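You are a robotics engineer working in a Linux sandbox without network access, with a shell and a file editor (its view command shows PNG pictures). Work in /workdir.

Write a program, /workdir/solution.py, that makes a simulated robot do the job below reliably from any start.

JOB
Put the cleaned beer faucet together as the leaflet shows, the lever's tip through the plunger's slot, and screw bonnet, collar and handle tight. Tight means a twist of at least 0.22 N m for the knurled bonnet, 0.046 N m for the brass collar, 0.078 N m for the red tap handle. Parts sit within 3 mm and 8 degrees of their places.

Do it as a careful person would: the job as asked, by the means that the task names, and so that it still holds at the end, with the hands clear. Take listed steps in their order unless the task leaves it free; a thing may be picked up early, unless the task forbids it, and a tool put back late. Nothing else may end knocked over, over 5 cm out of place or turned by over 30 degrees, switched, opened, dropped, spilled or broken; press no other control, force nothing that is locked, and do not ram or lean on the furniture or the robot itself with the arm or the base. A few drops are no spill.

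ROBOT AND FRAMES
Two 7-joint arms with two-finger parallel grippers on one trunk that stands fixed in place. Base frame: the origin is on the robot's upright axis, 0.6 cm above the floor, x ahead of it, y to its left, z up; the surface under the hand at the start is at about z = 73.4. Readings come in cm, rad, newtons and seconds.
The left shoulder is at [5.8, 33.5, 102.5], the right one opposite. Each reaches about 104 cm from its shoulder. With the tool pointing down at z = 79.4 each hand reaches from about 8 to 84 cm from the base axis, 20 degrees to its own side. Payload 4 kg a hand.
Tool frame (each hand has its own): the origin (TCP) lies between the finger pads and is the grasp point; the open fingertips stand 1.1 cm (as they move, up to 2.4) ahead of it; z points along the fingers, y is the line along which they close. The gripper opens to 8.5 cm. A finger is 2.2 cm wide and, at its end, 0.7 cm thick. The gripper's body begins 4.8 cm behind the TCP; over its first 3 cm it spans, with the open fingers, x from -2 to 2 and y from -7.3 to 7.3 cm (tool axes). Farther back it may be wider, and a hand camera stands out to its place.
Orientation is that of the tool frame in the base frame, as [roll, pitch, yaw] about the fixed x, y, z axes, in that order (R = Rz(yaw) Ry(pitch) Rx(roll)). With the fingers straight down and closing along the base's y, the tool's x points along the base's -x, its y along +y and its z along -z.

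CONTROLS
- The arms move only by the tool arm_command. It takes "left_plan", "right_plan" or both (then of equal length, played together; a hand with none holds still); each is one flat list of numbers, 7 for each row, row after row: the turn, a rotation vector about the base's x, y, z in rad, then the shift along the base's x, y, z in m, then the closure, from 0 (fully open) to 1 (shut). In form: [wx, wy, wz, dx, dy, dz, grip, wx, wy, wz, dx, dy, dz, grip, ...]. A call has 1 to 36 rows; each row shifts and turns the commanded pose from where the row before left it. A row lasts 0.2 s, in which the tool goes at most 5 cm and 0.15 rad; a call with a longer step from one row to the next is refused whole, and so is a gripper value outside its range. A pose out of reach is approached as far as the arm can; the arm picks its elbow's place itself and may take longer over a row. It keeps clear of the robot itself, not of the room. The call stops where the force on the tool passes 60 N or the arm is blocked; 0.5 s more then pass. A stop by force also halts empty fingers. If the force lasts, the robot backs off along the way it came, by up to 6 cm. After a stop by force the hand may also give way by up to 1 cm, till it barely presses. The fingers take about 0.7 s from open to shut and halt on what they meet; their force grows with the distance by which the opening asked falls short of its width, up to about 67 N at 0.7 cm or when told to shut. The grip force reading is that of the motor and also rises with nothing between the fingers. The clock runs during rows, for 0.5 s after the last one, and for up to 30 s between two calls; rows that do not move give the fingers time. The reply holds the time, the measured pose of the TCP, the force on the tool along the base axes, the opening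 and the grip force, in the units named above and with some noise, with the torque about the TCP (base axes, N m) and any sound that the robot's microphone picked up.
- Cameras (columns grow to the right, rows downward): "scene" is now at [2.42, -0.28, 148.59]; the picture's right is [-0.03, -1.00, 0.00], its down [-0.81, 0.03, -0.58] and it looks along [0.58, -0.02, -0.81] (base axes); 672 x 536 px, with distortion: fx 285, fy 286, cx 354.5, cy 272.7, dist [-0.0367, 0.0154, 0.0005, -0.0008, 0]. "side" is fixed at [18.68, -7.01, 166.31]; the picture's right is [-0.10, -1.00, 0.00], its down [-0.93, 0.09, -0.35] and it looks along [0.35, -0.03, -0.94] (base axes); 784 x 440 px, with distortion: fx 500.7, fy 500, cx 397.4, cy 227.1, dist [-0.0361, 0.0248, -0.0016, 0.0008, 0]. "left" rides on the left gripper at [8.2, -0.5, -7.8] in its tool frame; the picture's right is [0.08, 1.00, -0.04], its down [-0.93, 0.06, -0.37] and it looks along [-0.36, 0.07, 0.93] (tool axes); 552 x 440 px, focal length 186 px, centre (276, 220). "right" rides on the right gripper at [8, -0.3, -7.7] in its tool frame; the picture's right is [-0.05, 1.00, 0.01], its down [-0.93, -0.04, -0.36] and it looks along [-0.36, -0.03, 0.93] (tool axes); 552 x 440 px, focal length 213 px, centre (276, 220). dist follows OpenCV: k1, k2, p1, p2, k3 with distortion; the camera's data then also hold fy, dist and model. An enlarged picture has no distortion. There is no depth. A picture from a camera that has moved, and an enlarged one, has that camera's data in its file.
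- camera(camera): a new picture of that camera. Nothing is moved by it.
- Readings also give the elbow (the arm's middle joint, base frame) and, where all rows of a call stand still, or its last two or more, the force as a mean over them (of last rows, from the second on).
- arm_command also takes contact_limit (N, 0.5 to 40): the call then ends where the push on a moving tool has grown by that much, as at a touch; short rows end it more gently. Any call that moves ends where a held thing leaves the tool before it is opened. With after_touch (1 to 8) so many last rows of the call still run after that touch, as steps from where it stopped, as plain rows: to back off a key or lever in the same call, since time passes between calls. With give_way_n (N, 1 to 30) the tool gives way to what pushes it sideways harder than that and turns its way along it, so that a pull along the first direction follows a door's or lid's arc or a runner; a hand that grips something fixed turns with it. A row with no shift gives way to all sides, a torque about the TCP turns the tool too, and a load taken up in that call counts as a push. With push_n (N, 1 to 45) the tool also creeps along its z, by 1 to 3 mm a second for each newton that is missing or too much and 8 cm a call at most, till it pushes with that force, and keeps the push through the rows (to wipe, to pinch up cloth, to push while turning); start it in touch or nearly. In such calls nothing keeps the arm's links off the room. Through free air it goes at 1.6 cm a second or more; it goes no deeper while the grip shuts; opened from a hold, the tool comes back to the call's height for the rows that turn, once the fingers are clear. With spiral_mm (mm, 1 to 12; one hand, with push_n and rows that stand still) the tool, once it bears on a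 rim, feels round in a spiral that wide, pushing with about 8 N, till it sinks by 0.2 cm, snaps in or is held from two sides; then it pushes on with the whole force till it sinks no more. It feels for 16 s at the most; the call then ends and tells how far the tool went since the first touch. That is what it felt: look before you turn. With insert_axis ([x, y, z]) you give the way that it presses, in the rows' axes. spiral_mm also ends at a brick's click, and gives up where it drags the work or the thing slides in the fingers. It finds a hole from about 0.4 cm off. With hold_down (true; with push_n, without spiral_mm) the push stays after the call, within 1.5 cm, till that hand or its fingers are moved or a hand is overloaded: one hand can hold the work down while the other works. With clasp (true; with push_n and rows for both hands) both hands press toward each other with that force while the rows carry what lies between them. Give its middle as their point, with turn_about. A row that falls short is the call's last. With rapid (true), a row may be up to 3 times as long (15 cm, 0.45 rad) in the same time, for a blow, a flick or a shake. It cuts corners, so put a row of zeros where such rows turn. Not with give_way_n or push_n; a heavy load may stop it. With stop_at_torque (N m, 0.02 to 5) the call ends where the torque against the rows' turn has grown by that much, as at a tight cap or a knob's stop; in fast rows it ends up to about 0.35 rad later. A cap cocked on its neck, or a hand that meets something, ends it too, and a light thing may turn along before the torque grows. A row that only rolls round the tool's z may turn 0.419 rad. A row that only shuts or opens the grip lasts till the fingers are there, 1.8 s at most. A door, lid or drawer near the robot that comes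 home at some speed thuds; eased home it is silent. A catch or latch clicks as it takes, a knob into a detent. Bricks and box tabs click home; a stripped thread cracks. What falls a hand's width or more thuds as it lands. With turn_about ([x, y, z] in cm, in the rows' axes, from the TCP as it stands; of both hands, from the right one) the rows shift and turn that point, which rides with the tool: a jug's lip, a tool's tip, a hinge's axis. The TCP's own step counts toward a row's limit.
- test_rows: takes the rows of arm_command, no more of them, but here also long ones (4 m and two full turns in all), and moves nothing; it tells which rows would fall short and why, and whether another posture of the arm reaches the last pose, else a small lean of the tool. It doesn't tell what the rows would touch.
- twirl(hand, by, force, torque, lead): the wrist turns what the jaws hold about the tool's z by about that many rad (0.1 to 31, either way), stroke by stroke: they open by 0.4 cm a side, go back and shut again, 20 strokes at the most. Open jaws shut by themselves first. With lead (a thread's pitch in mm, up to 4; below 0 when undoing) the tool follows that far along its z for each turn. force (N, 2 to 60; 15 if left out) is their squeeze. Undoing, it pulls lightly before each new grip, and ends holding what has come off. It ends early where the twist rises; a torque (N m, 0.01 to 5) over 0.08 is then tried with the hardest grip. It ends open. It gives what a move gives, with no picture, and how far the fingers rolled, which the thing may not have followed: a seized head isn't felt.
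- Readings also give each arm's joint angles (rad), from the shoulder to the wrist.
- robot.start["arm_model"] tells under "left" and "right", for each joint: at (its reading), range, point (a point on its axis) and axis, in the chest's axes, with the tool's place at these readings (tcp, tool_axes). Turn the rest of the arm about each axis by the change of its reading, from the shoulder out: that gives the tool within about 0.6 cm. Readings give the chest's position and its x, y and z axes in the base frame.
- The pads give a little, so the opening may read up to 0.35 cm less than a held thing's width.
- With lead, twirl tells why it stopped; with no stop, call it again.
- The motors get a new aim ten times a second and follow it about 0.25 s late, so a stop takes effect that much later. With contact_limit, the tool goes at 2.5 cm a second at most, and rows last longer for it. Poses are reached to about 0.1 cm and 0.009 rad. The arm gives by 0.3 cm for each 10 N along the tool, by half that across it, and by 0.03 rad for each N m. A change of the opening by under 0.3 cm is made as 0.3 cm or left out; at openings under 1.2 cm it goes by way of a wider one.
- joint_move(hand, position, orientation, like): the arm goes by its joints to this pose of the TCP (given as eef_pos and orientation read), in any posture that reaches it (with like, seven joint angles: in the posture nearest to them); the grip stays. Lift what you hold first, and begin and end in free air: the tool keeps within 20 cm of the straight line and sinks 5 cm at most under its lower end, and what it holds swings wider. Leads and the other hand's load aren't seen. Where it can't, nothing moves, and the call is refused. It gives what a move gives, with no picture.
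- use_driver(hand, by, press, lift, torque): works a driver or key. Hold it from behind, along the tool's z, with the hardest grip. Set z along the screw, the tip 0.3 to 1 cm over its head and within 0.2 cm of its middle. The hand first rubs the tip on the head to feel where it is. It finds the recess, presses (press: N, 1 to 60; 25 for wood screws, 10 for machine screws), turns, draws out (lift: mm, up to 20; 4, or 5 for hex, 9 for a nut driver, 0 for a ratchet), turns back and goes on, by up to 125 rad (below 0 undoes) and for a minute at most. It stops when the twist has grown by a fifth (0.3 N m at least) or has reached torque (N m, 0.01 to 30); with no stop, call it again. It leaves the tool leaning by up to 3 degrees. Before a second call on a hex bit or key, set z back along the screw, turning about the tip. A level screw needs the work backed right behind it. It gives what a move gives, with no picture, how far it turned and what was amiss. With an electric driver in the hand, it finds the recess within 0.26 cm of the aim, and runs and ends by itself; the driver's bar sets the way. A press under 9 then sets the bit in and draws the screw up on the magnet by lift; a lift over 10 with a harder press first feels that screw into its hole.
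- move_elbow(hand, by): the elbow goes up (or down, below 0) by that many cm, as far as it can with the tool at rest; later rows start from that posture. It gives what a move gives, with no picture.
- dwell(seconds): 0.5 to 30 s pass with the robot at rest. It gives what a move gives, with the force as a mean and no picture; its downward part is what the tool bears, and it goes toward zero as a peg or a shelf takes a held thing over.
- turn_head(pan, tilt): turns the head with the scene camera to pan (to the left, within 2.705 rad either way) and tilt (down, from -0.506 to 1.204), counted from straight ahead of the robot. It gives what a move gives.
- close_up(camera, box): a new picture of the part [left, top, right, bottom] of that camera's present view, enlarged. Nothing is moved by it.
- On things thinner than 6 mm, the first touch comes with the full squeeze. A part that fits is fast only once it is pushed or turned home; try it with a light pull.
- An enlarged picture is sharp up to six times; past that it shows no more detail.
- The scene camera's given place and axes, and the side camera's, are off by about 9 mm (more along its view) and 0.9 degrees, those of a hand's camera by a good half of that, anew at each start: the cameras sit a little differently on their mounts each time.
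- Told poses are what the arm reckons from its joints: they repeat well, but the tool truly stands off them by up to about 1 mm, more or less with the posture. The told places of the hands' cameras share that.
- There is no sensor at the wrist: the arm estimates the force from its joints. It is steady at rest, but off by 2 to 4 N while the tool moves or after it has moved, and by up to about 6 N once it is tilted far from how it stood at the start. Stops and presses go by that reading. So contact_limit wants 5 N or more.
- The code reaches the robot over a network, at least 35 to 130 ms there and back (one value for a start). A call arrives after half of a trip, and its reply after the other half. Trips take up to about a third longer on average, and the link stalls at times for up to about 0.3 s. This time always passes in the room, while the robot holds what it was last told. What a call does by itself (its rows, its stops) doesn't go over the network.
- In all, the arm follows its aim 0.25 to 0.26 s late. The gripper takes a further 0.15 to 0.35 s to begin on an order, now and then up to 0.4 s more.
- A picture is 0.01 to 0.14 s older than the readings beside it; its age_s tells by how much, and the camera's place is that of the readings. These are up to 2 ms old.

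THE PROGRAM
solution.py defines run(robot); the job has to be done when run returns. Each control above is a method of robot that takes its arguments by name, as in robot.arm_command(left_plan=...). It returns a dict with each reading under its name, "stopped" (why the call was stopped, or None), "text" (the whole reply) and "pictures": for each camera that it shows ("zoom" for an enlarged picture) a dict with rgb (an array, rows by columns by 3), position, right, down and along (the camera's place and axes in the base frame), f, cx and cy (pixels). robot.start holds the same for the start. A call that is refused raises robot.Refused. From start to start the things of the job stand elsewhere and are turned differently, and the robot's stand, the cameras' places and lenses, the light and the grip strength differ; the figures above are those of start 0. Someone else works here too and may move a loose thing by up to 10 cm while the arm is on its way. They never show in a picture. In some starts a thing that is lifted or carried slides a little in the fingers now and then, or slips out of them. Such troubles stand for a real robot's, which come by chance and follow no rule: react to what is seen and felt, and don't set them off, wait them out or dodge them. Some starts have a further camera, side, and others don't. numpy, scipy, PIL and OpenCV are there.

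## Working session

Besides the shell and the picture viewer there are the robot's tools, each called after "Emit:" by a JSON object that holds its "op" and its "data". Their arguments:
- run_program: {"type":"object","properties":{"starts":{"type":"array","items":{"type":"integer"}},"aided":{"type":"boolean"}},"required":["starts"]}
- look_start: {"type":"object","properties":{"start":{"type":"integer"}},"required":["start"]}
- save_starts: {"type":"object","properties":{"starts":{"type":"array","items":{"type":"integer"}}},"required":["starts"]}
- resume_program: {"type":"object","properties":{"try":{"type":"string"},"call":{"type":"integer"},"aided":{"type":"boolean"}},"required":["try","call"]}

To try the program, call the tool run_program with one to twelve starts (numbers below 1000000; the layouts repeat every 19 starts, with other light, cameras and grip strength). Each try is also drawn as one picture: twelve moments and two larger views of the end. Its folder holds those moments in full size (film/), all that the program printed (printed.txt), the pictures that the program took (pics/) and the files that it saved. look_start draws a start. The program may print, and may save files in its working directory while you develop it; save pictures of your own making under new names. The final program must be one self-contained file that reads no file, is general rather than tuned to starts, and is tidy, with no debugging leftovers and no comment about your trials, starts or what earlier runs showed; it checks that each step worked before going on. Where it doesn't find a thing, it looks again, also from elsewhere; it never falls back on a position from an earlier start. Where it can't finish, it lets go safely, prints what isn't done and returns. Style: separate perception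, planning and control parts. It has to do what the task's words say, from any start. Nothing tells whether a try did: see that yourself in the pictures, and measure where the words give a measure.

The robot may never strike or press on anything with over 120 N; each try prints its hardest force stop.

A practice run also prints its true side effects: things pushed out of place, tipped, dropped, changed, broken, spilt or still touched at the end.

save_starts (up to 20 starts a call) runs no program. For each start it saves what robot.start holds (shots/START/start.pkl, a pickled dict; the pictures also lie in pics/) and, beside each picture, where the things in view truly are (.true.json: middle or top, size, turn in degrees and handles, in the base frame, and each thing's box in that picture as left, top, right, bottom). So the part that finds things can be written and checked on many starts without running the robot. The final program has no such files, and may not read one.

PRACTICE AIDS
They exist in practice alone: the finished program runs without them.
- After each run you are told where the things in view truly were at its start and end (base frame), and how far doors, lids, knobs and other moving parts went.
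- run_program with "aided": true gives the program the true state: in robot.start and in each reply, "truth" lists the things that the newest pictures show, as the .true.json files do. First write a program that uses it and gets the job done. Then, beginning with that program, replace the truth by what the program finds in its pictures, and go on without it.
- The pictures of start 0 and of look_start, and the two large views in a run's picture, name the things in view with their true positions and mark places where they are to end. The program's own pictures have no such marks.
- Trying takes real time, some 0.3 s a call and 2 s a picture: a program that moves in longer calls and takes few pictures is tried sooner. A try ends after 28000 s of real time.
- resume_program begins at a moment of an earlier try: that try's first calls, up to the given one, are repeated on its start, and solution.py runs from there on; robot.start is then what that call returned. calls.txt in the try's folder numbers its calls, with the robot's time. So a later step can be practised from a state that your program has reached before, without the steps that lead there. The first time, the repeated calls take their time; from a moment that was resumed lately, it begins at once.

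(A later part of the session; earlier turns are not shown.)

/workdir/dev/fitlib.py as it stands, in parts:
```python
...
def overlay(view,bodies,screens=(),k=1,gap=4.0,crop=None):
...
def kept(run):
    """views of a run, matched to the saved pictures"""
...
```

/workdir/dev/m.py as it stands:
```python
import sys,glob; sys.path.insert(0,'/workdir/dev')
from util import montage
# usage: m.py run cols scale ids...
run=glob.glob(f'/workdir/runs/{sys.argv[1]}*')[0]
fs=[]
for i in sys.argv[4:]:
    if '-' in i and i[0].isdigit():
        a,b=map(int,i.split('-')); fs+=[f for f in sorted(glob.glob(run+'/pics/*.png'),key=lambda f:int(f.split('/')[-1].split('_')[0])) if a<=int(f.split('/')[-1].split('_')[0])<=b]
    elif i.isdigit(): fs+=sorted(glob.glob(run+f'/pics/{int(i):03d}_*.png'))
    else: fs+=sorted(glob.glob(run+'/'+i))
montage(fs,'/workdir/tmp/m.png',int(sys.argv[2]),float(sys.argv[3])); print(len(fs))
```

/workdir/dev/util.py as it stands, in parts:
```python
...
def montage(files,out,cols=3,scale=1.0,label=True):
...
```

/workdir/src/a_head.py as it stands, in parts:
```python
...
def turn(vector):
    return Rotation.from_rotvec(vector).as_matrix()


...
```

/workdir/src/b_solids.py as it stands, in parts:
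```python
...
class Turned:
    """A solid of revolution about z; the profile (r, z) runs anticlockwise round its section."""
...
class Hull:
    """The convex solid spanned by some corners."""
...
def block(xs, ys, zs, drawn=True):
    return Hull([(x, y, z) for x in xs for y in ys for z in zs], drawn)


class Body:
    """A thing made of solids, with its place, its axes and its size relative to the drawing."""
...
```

View /workdir/tmp/m.png

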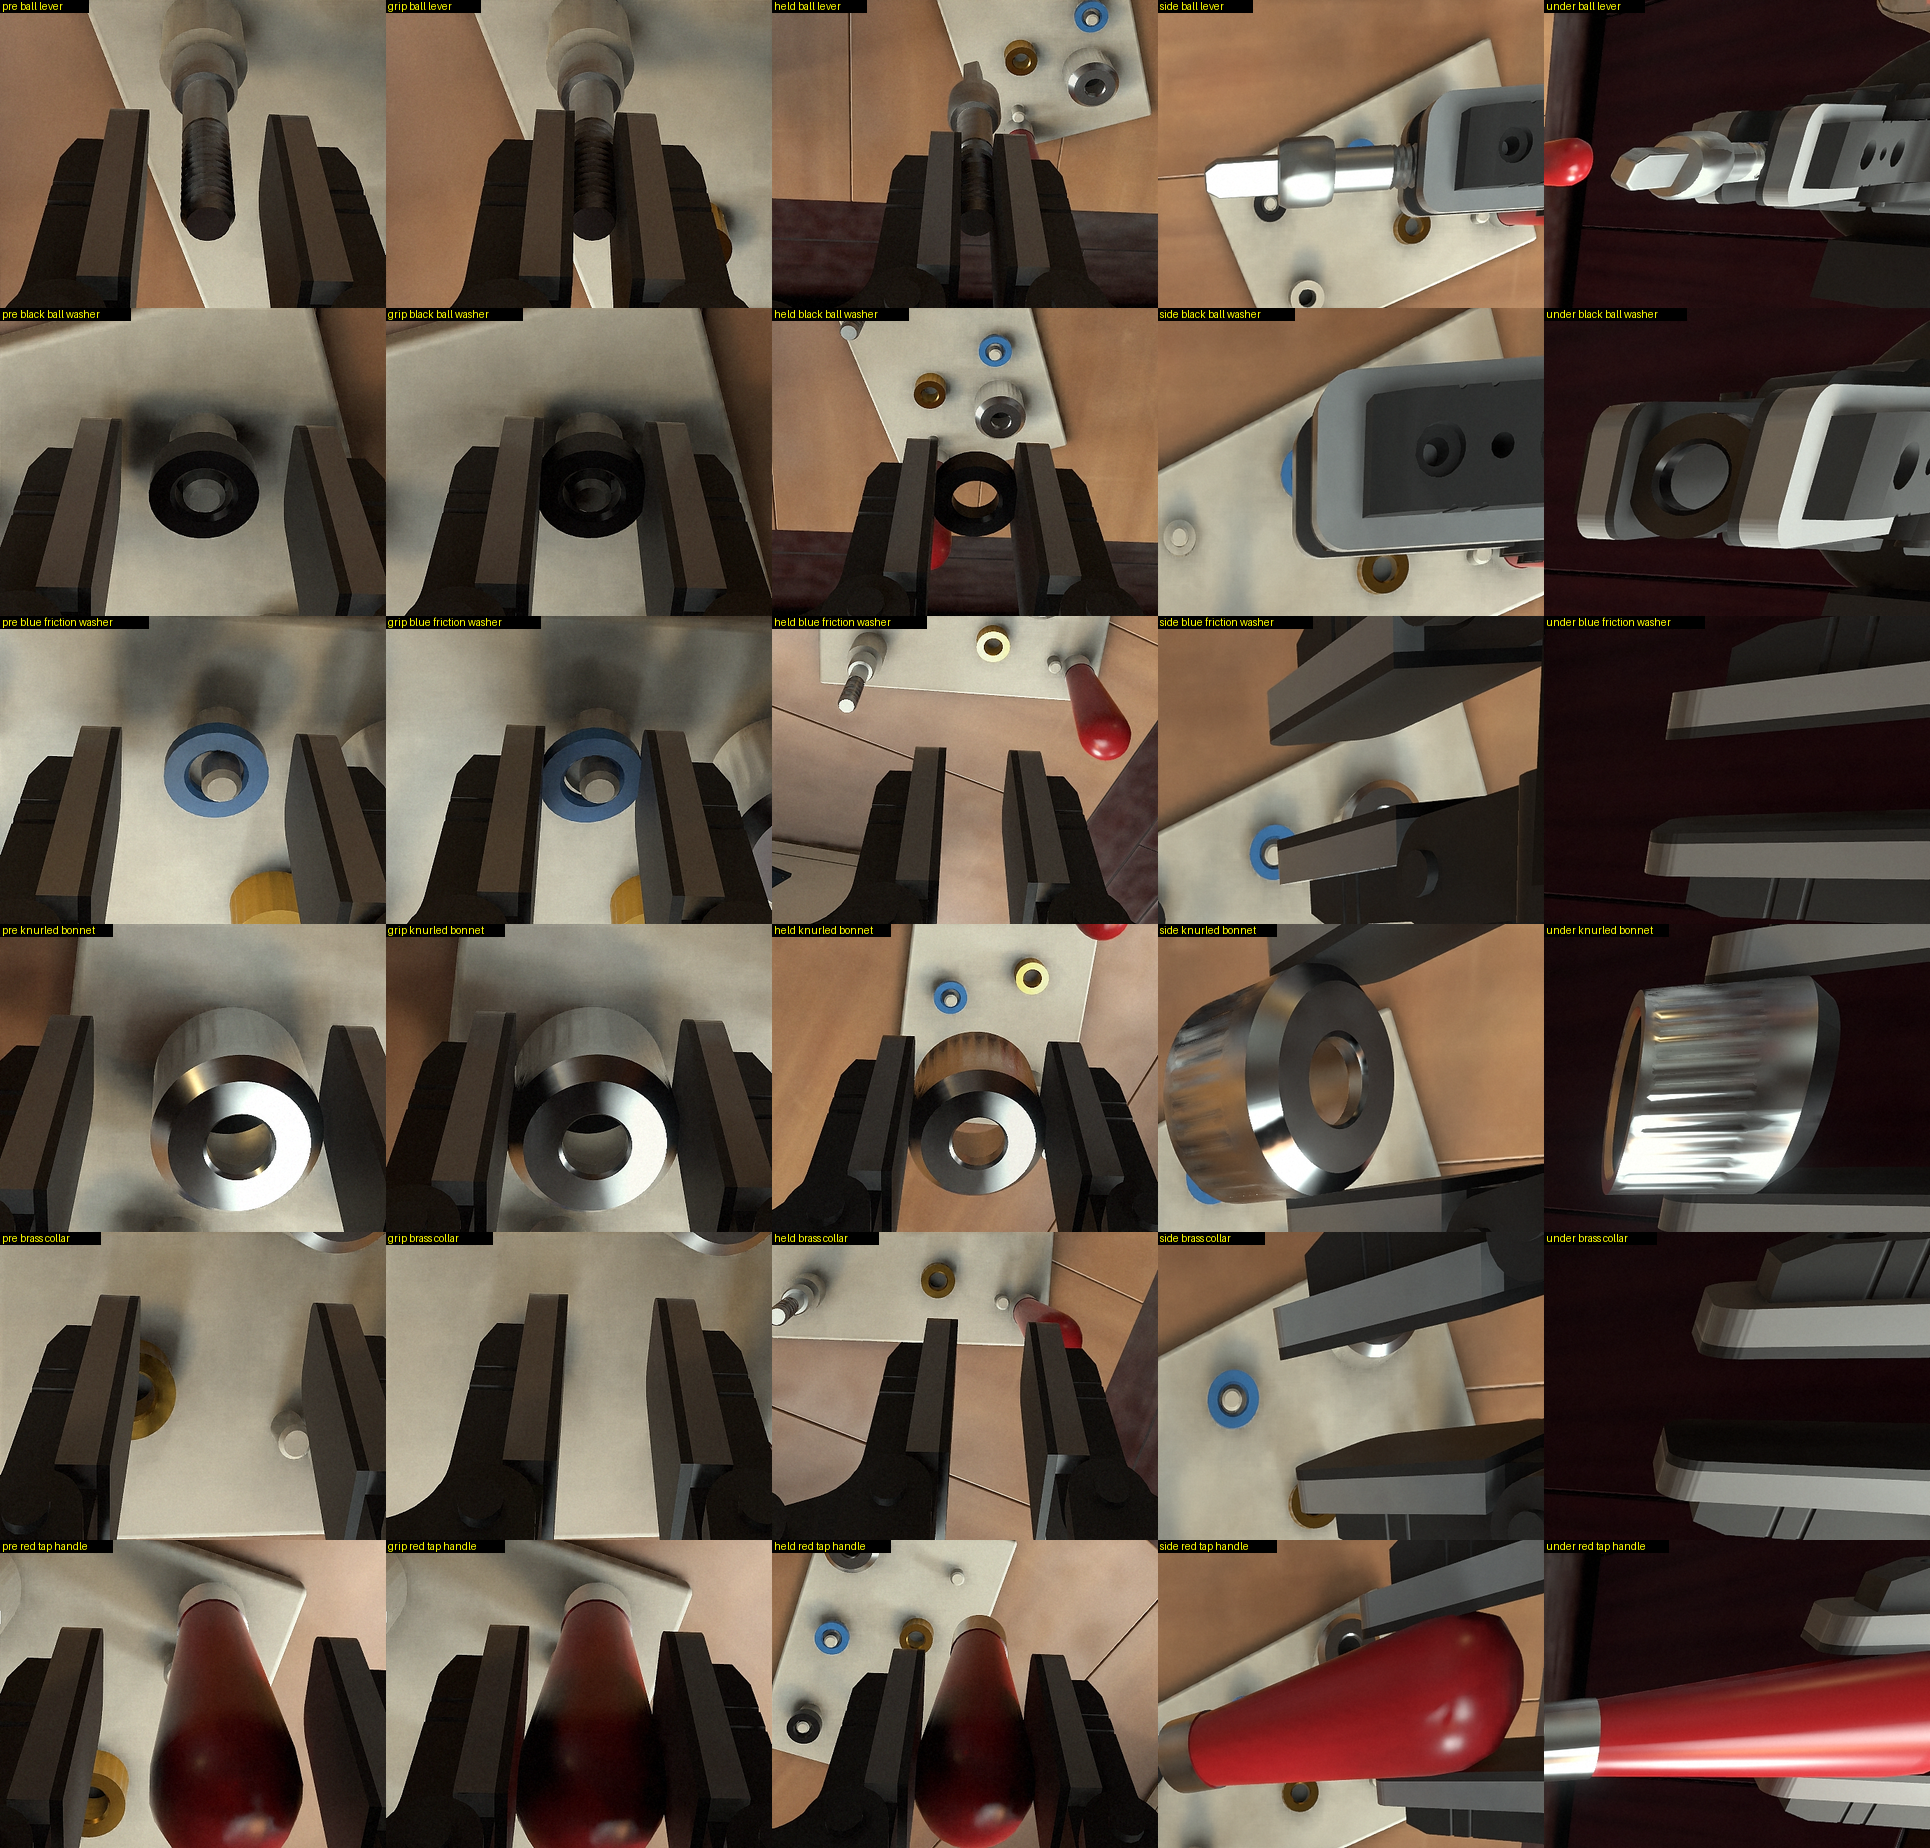

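View /workdir/tmp/m2.png

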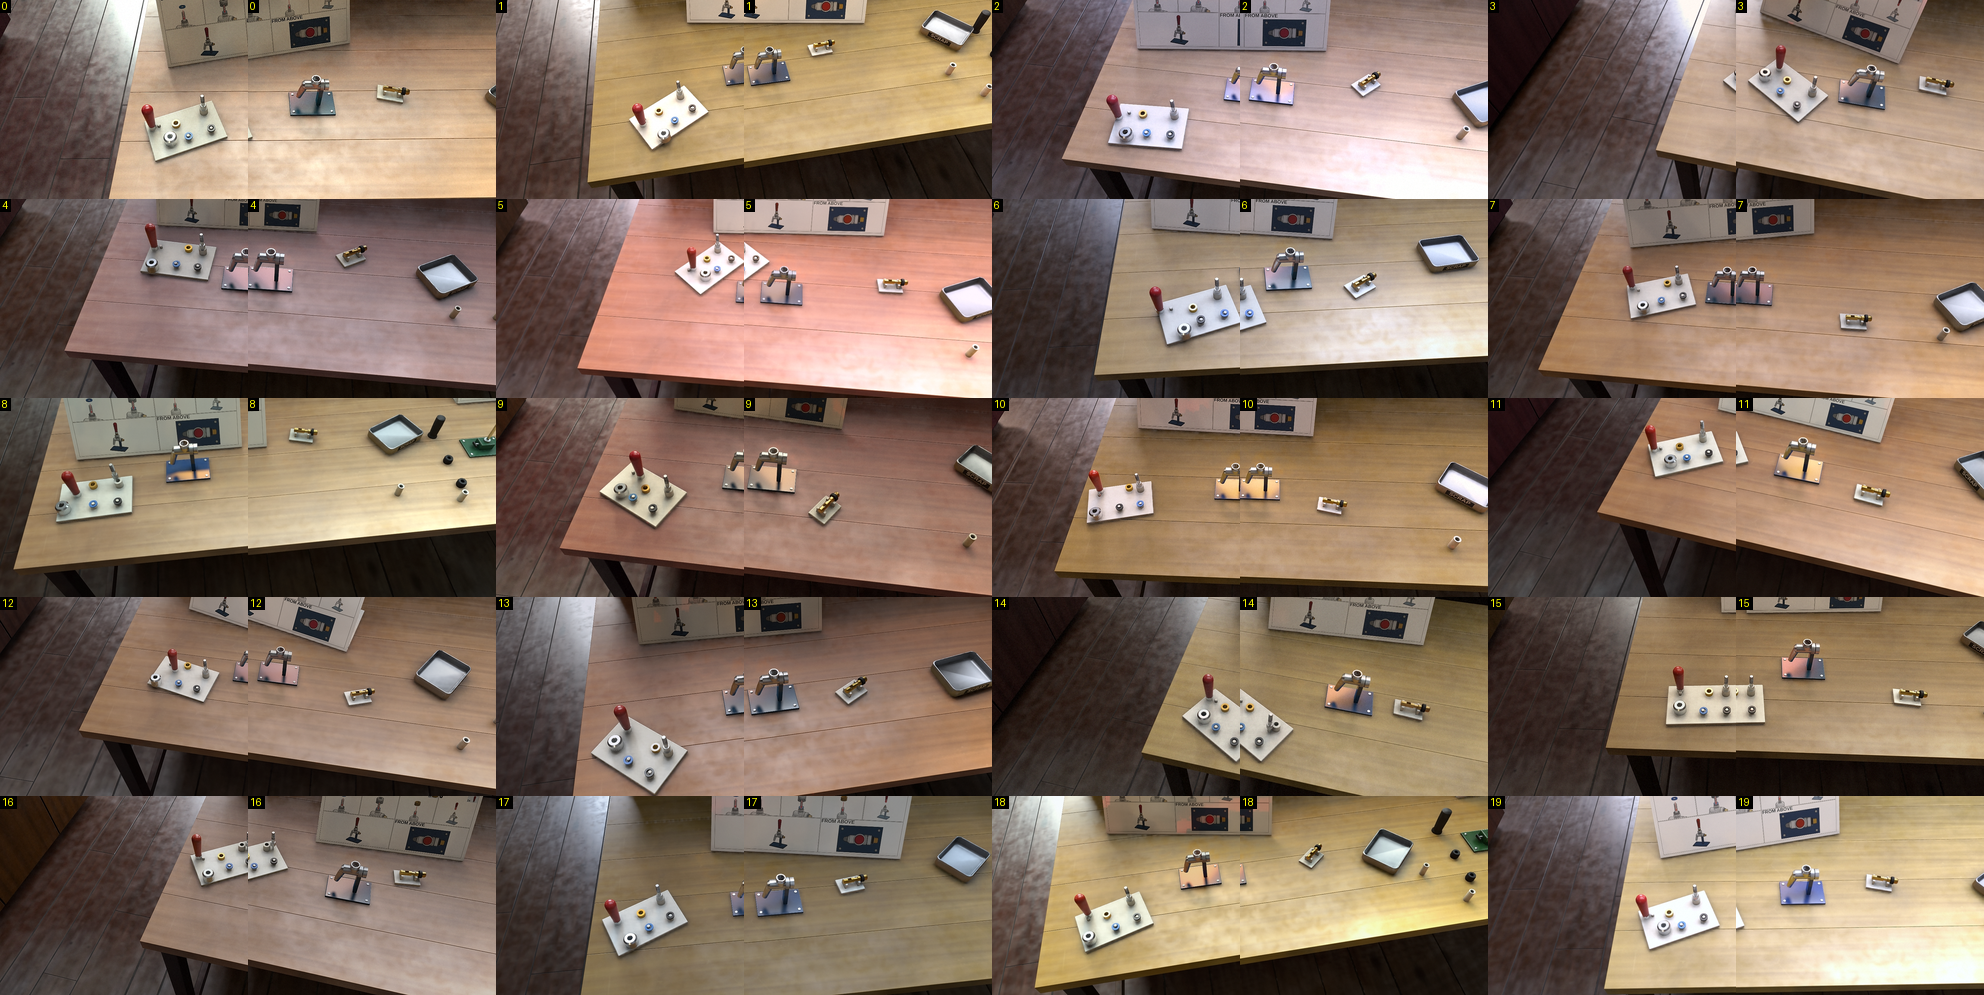

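```bash
cd /workdir && cat > src/c_kit.py <<'EOF'
# The kit as drawn; each kit is some percent larger or smaller, which is measured.
# Loose parts have their origin at the foot and z up. The faucet and the plunger have
# x along the bore toward the rear; the faucet's origin is where bore and neck cross.

ALONG_X = turn(Y * np.pi / 2)
NECK_TOP, REAR_FACE, PLATE_TOP, FAUCET_HEIGHT = 2.21, 3.09, -7.15, 7.79
SLOT, SEAL_FACE, NOSE, PLUNGER_HEIGHT = -1.56, 1.45, -3.15, 2.46
BALL_TOP, BOARD_HEIGHT = 2.98, 0.8


def ring(inner, outer, height):
    return [Turned([(inner, 0), (outer, 0), (outer, height), (inner, height)])]


def stud(radius, height, origin, drawn=True):
    return Turned([(0, 0), (radius, 0), (radius, height), (0, height)], origin, drawn=drawn)


FAUCET_HEAD = [
    Turned([(0, -2.965), (0.7, -2.965), (1.103, -2.47), (1.103, 1.113), (1.342, 1.113),
            (1.342, 1.911), (1.103, 1.911), (1.103, 1.99), (1.303, 2.1), (1.303, REAR_FACE),
            (0.8, REAR_FACE), (0.66, 2.94), (0.66, -2), (0, -2)], axes=ALONG_X),
    Turned([(0.735, 0.9), (1.05, 0.9), (1.05, 2.15), (1.02, NECK_TOP), (0.827, NECK_TOP),
            (0.735, 2.11)])]
FAUCET = FAUCET_HEAD + [
    block((-5.42, 5.42), (-3.41, 3.41), (-FAUCET_HEIGHT, PLATE_TOP)),
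    block((1.01, 1.97), (-0.91, 0.91), (PLATE_TOP, -1)),
    *(stud(0.31, 0.22, (x, y, PLATE_TOP)) for x in (-4.55, 4.55) for y in (-2.565, 2.565))]
PLUNGER = [
    Turned([(0, NOSE), (0.415, NOSE), (0.592, -2.99), (0.592, -0.358), (0.393, -0.311),
            (0.393, 0.543), (0.592, 0.625), (0.592, 1.245), (0.407, SEAL_FACE),
            (0.842, SEAL_FACE), (0.941, 1.557), (0.941, 2.169), (0.69, 2.169), (0.69, 2.92),
            (0.51, -NOSE), (0, -NOSE)], axes=ALONG_X),
    block((SLOT - 0.46, SLOT + 0.46), (-0.29, 0.29), (-0.52, 0.52))]
LEVER = [
    Turned([(0, 1.73), (0.615, 1.73), (0.705, 1.95), (0.705, 2.755), (0.615, BALL_TOP),
            (0.44, BALL_TOP), (0.44, 6.29), (0.362, 6.38), (0, 6.38)]),
    Hull([(sx * x, sy * y, z) for x, y, z in ((0.25, 0.14, 0), (0.37, 0.22, 0.3), (0.37, 0.22, 1.8))
          for sx in (-1, 1) for sy in (-1, 1)])]
BLACK_WASHER, BLUE_WASHER = ring(0.58, 0.941, 0.5), ring(0.58, 0.941, 0.3)
COLLAR = ring(0.551, 0.943, 1.0)
BONNET = [Turned([(1.15, 0), (1.48, 0), (1.48, 1.93), (1.195, 2.25), (0.608, 2.25), (0.57, 2.2),
                  (0.57, 1.9), (1.15, 1.9)])]
HANDLE = [Turned([(0, 0), (0.81, 0), (0.81, 1.21), (0.79, 1.22), (1.235, 6.9), (1.215, 7.3),
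                  (1.12, 7.57), (0.96, 7.79), (0.74, 7.94), (0.45, 8.03), (0, 8.05)])]

SOCKET, WASHER_PEGS, HANDLE_PEG = (5.43, 2.78, 0), ((5.43, -2.78, 0), (0, -2.78, 0)), (-5.43, 2.78, 0)
PEG_SHOULDER, SOCKET_FLOOR = 1.0, 0.2
BOARD = [block((-8.39, 8.39), (-5.44, 5.44), (-BOARD_HEIGHT, 0)),
         Turned([(0.7, 0), (0.985, 0), (0.985, 2.0), (0.7, 2.0)], SOCKET),
         stud(0.37, 1.0, HANDLE_PEG),
         *(Turned([(0, 0), (0.65, 0), (0.65, PEG_SHOULDER), (0.37, PEG_SHOULDER), (0.37, 1.7),
                   (0, 1.7)], peg) for peg in WASHER_PEGS)]


def fingertip_reach(opening):
    """How far the fingertips stand ahead of the TCP; the fingers swing on links."""
    return 2.4 - 5.715 + np.sqrt(5.715 ** 2 - ((opening - 1.182) / 2) ** 2)


def pads(opening):
    """The two finger pads, in the tool's frame."""
    corner = np.linspace(0, np.pi / 2, 7)
    rim = [(1.1, -3.742), *zip(0.604 + 0.496 * np.cos(corner), 0.496 * (np.sin(corner) - 1))]
    return [Hull([(sx * x, sy * (opening / 2 + y), fingertip_reach(opening) + z)
                  for x, z in rim for sx in (-1, 1) for y in (-0.005, 0.653)]) for sy in (-1, 1)]


def gripper(opening, margin=0.0):
    """Fingers, links and palm as coarse solids, in the tool's frame."""
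    inner, tip = opening / 2, fingertip_reach(opening)
    sections = ((1.1, [(inner, tip), (inner + 0.66, tip), (inner, tip - 3.8), (inner + 0.66, tip - 3.8)]),
                (0.8, [(inner + 0.5, tip - 0.55), (inner + 1.0, tip - 0.55), (inner + 1.4, tip - 1.3),
                       (inner + 0.5, tip - 4), (inner + 1.45, tip - 4)]),
                (1.4, [(inner + 0.2, tip - 3.8), (inner + 1.5, tip - 3.3), (inner + 3.1, tip - 4.6),
                       (6.2 + 0.13 * opening, -6.2), (6.2 + 0.13 * opening, -9), (1, -9)]),
                (2.0, [(inner + 0.2, tip - 3.9), (inner + 1.4, tip - 3.9), (0.7, -8), (2.2, -8)]))
    solids = [block((-3.1, 3.1), (-4.3, 4.3), (-30, -6.3))]
    for half, section in sections:
        section = np.array(section)
        section += margin * np.sign(section - section.mean(axis=0))
        solids += [Hull([(x, side * y, z) for y, z in section for x in (-half - margin, half + margin)])
                   for side in (-1, 1)]
    return solids


EOF
cat > dev/t1.py <<'EOF'
from fitlib import *
ims=[]
for s in (0,4,5,8,14,17):
    K=kept('00[67]_start%d'%s)
    ims+=[v.rgb for v in K if v.tag=='fingers']
montage(ims,'../tmp/m.png',6,.55)
K=kept('008_start0'); ims=[]
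for v,e in ((K[0],K[22].mount.error),(K[1],K[2].mount.error)):
    v.mount.error=e; ims.append(overlay(v,[Body(gripper(8.5),v.k['p'],v.k['R'])],k=2,gap=2))
montage(ims,'../tmp/m2.png',2,.85)
EOF
cd dev; python3 t1.py; python3 m.py 005_start0 3 0.6 'film/*' ; cp ../tmp/m.png ../tmp/m3.png; python3 t1.py; ls ../runs/005_start0/film
```

```text
12
00_0s.png
01_17s.png
02_41s.png
03_59s.png
04_79s.png
05_103s.png
06_123s.png
07_156s.png
08_187s.png
09_220s.png
10_274s.png
11_317s.png
```

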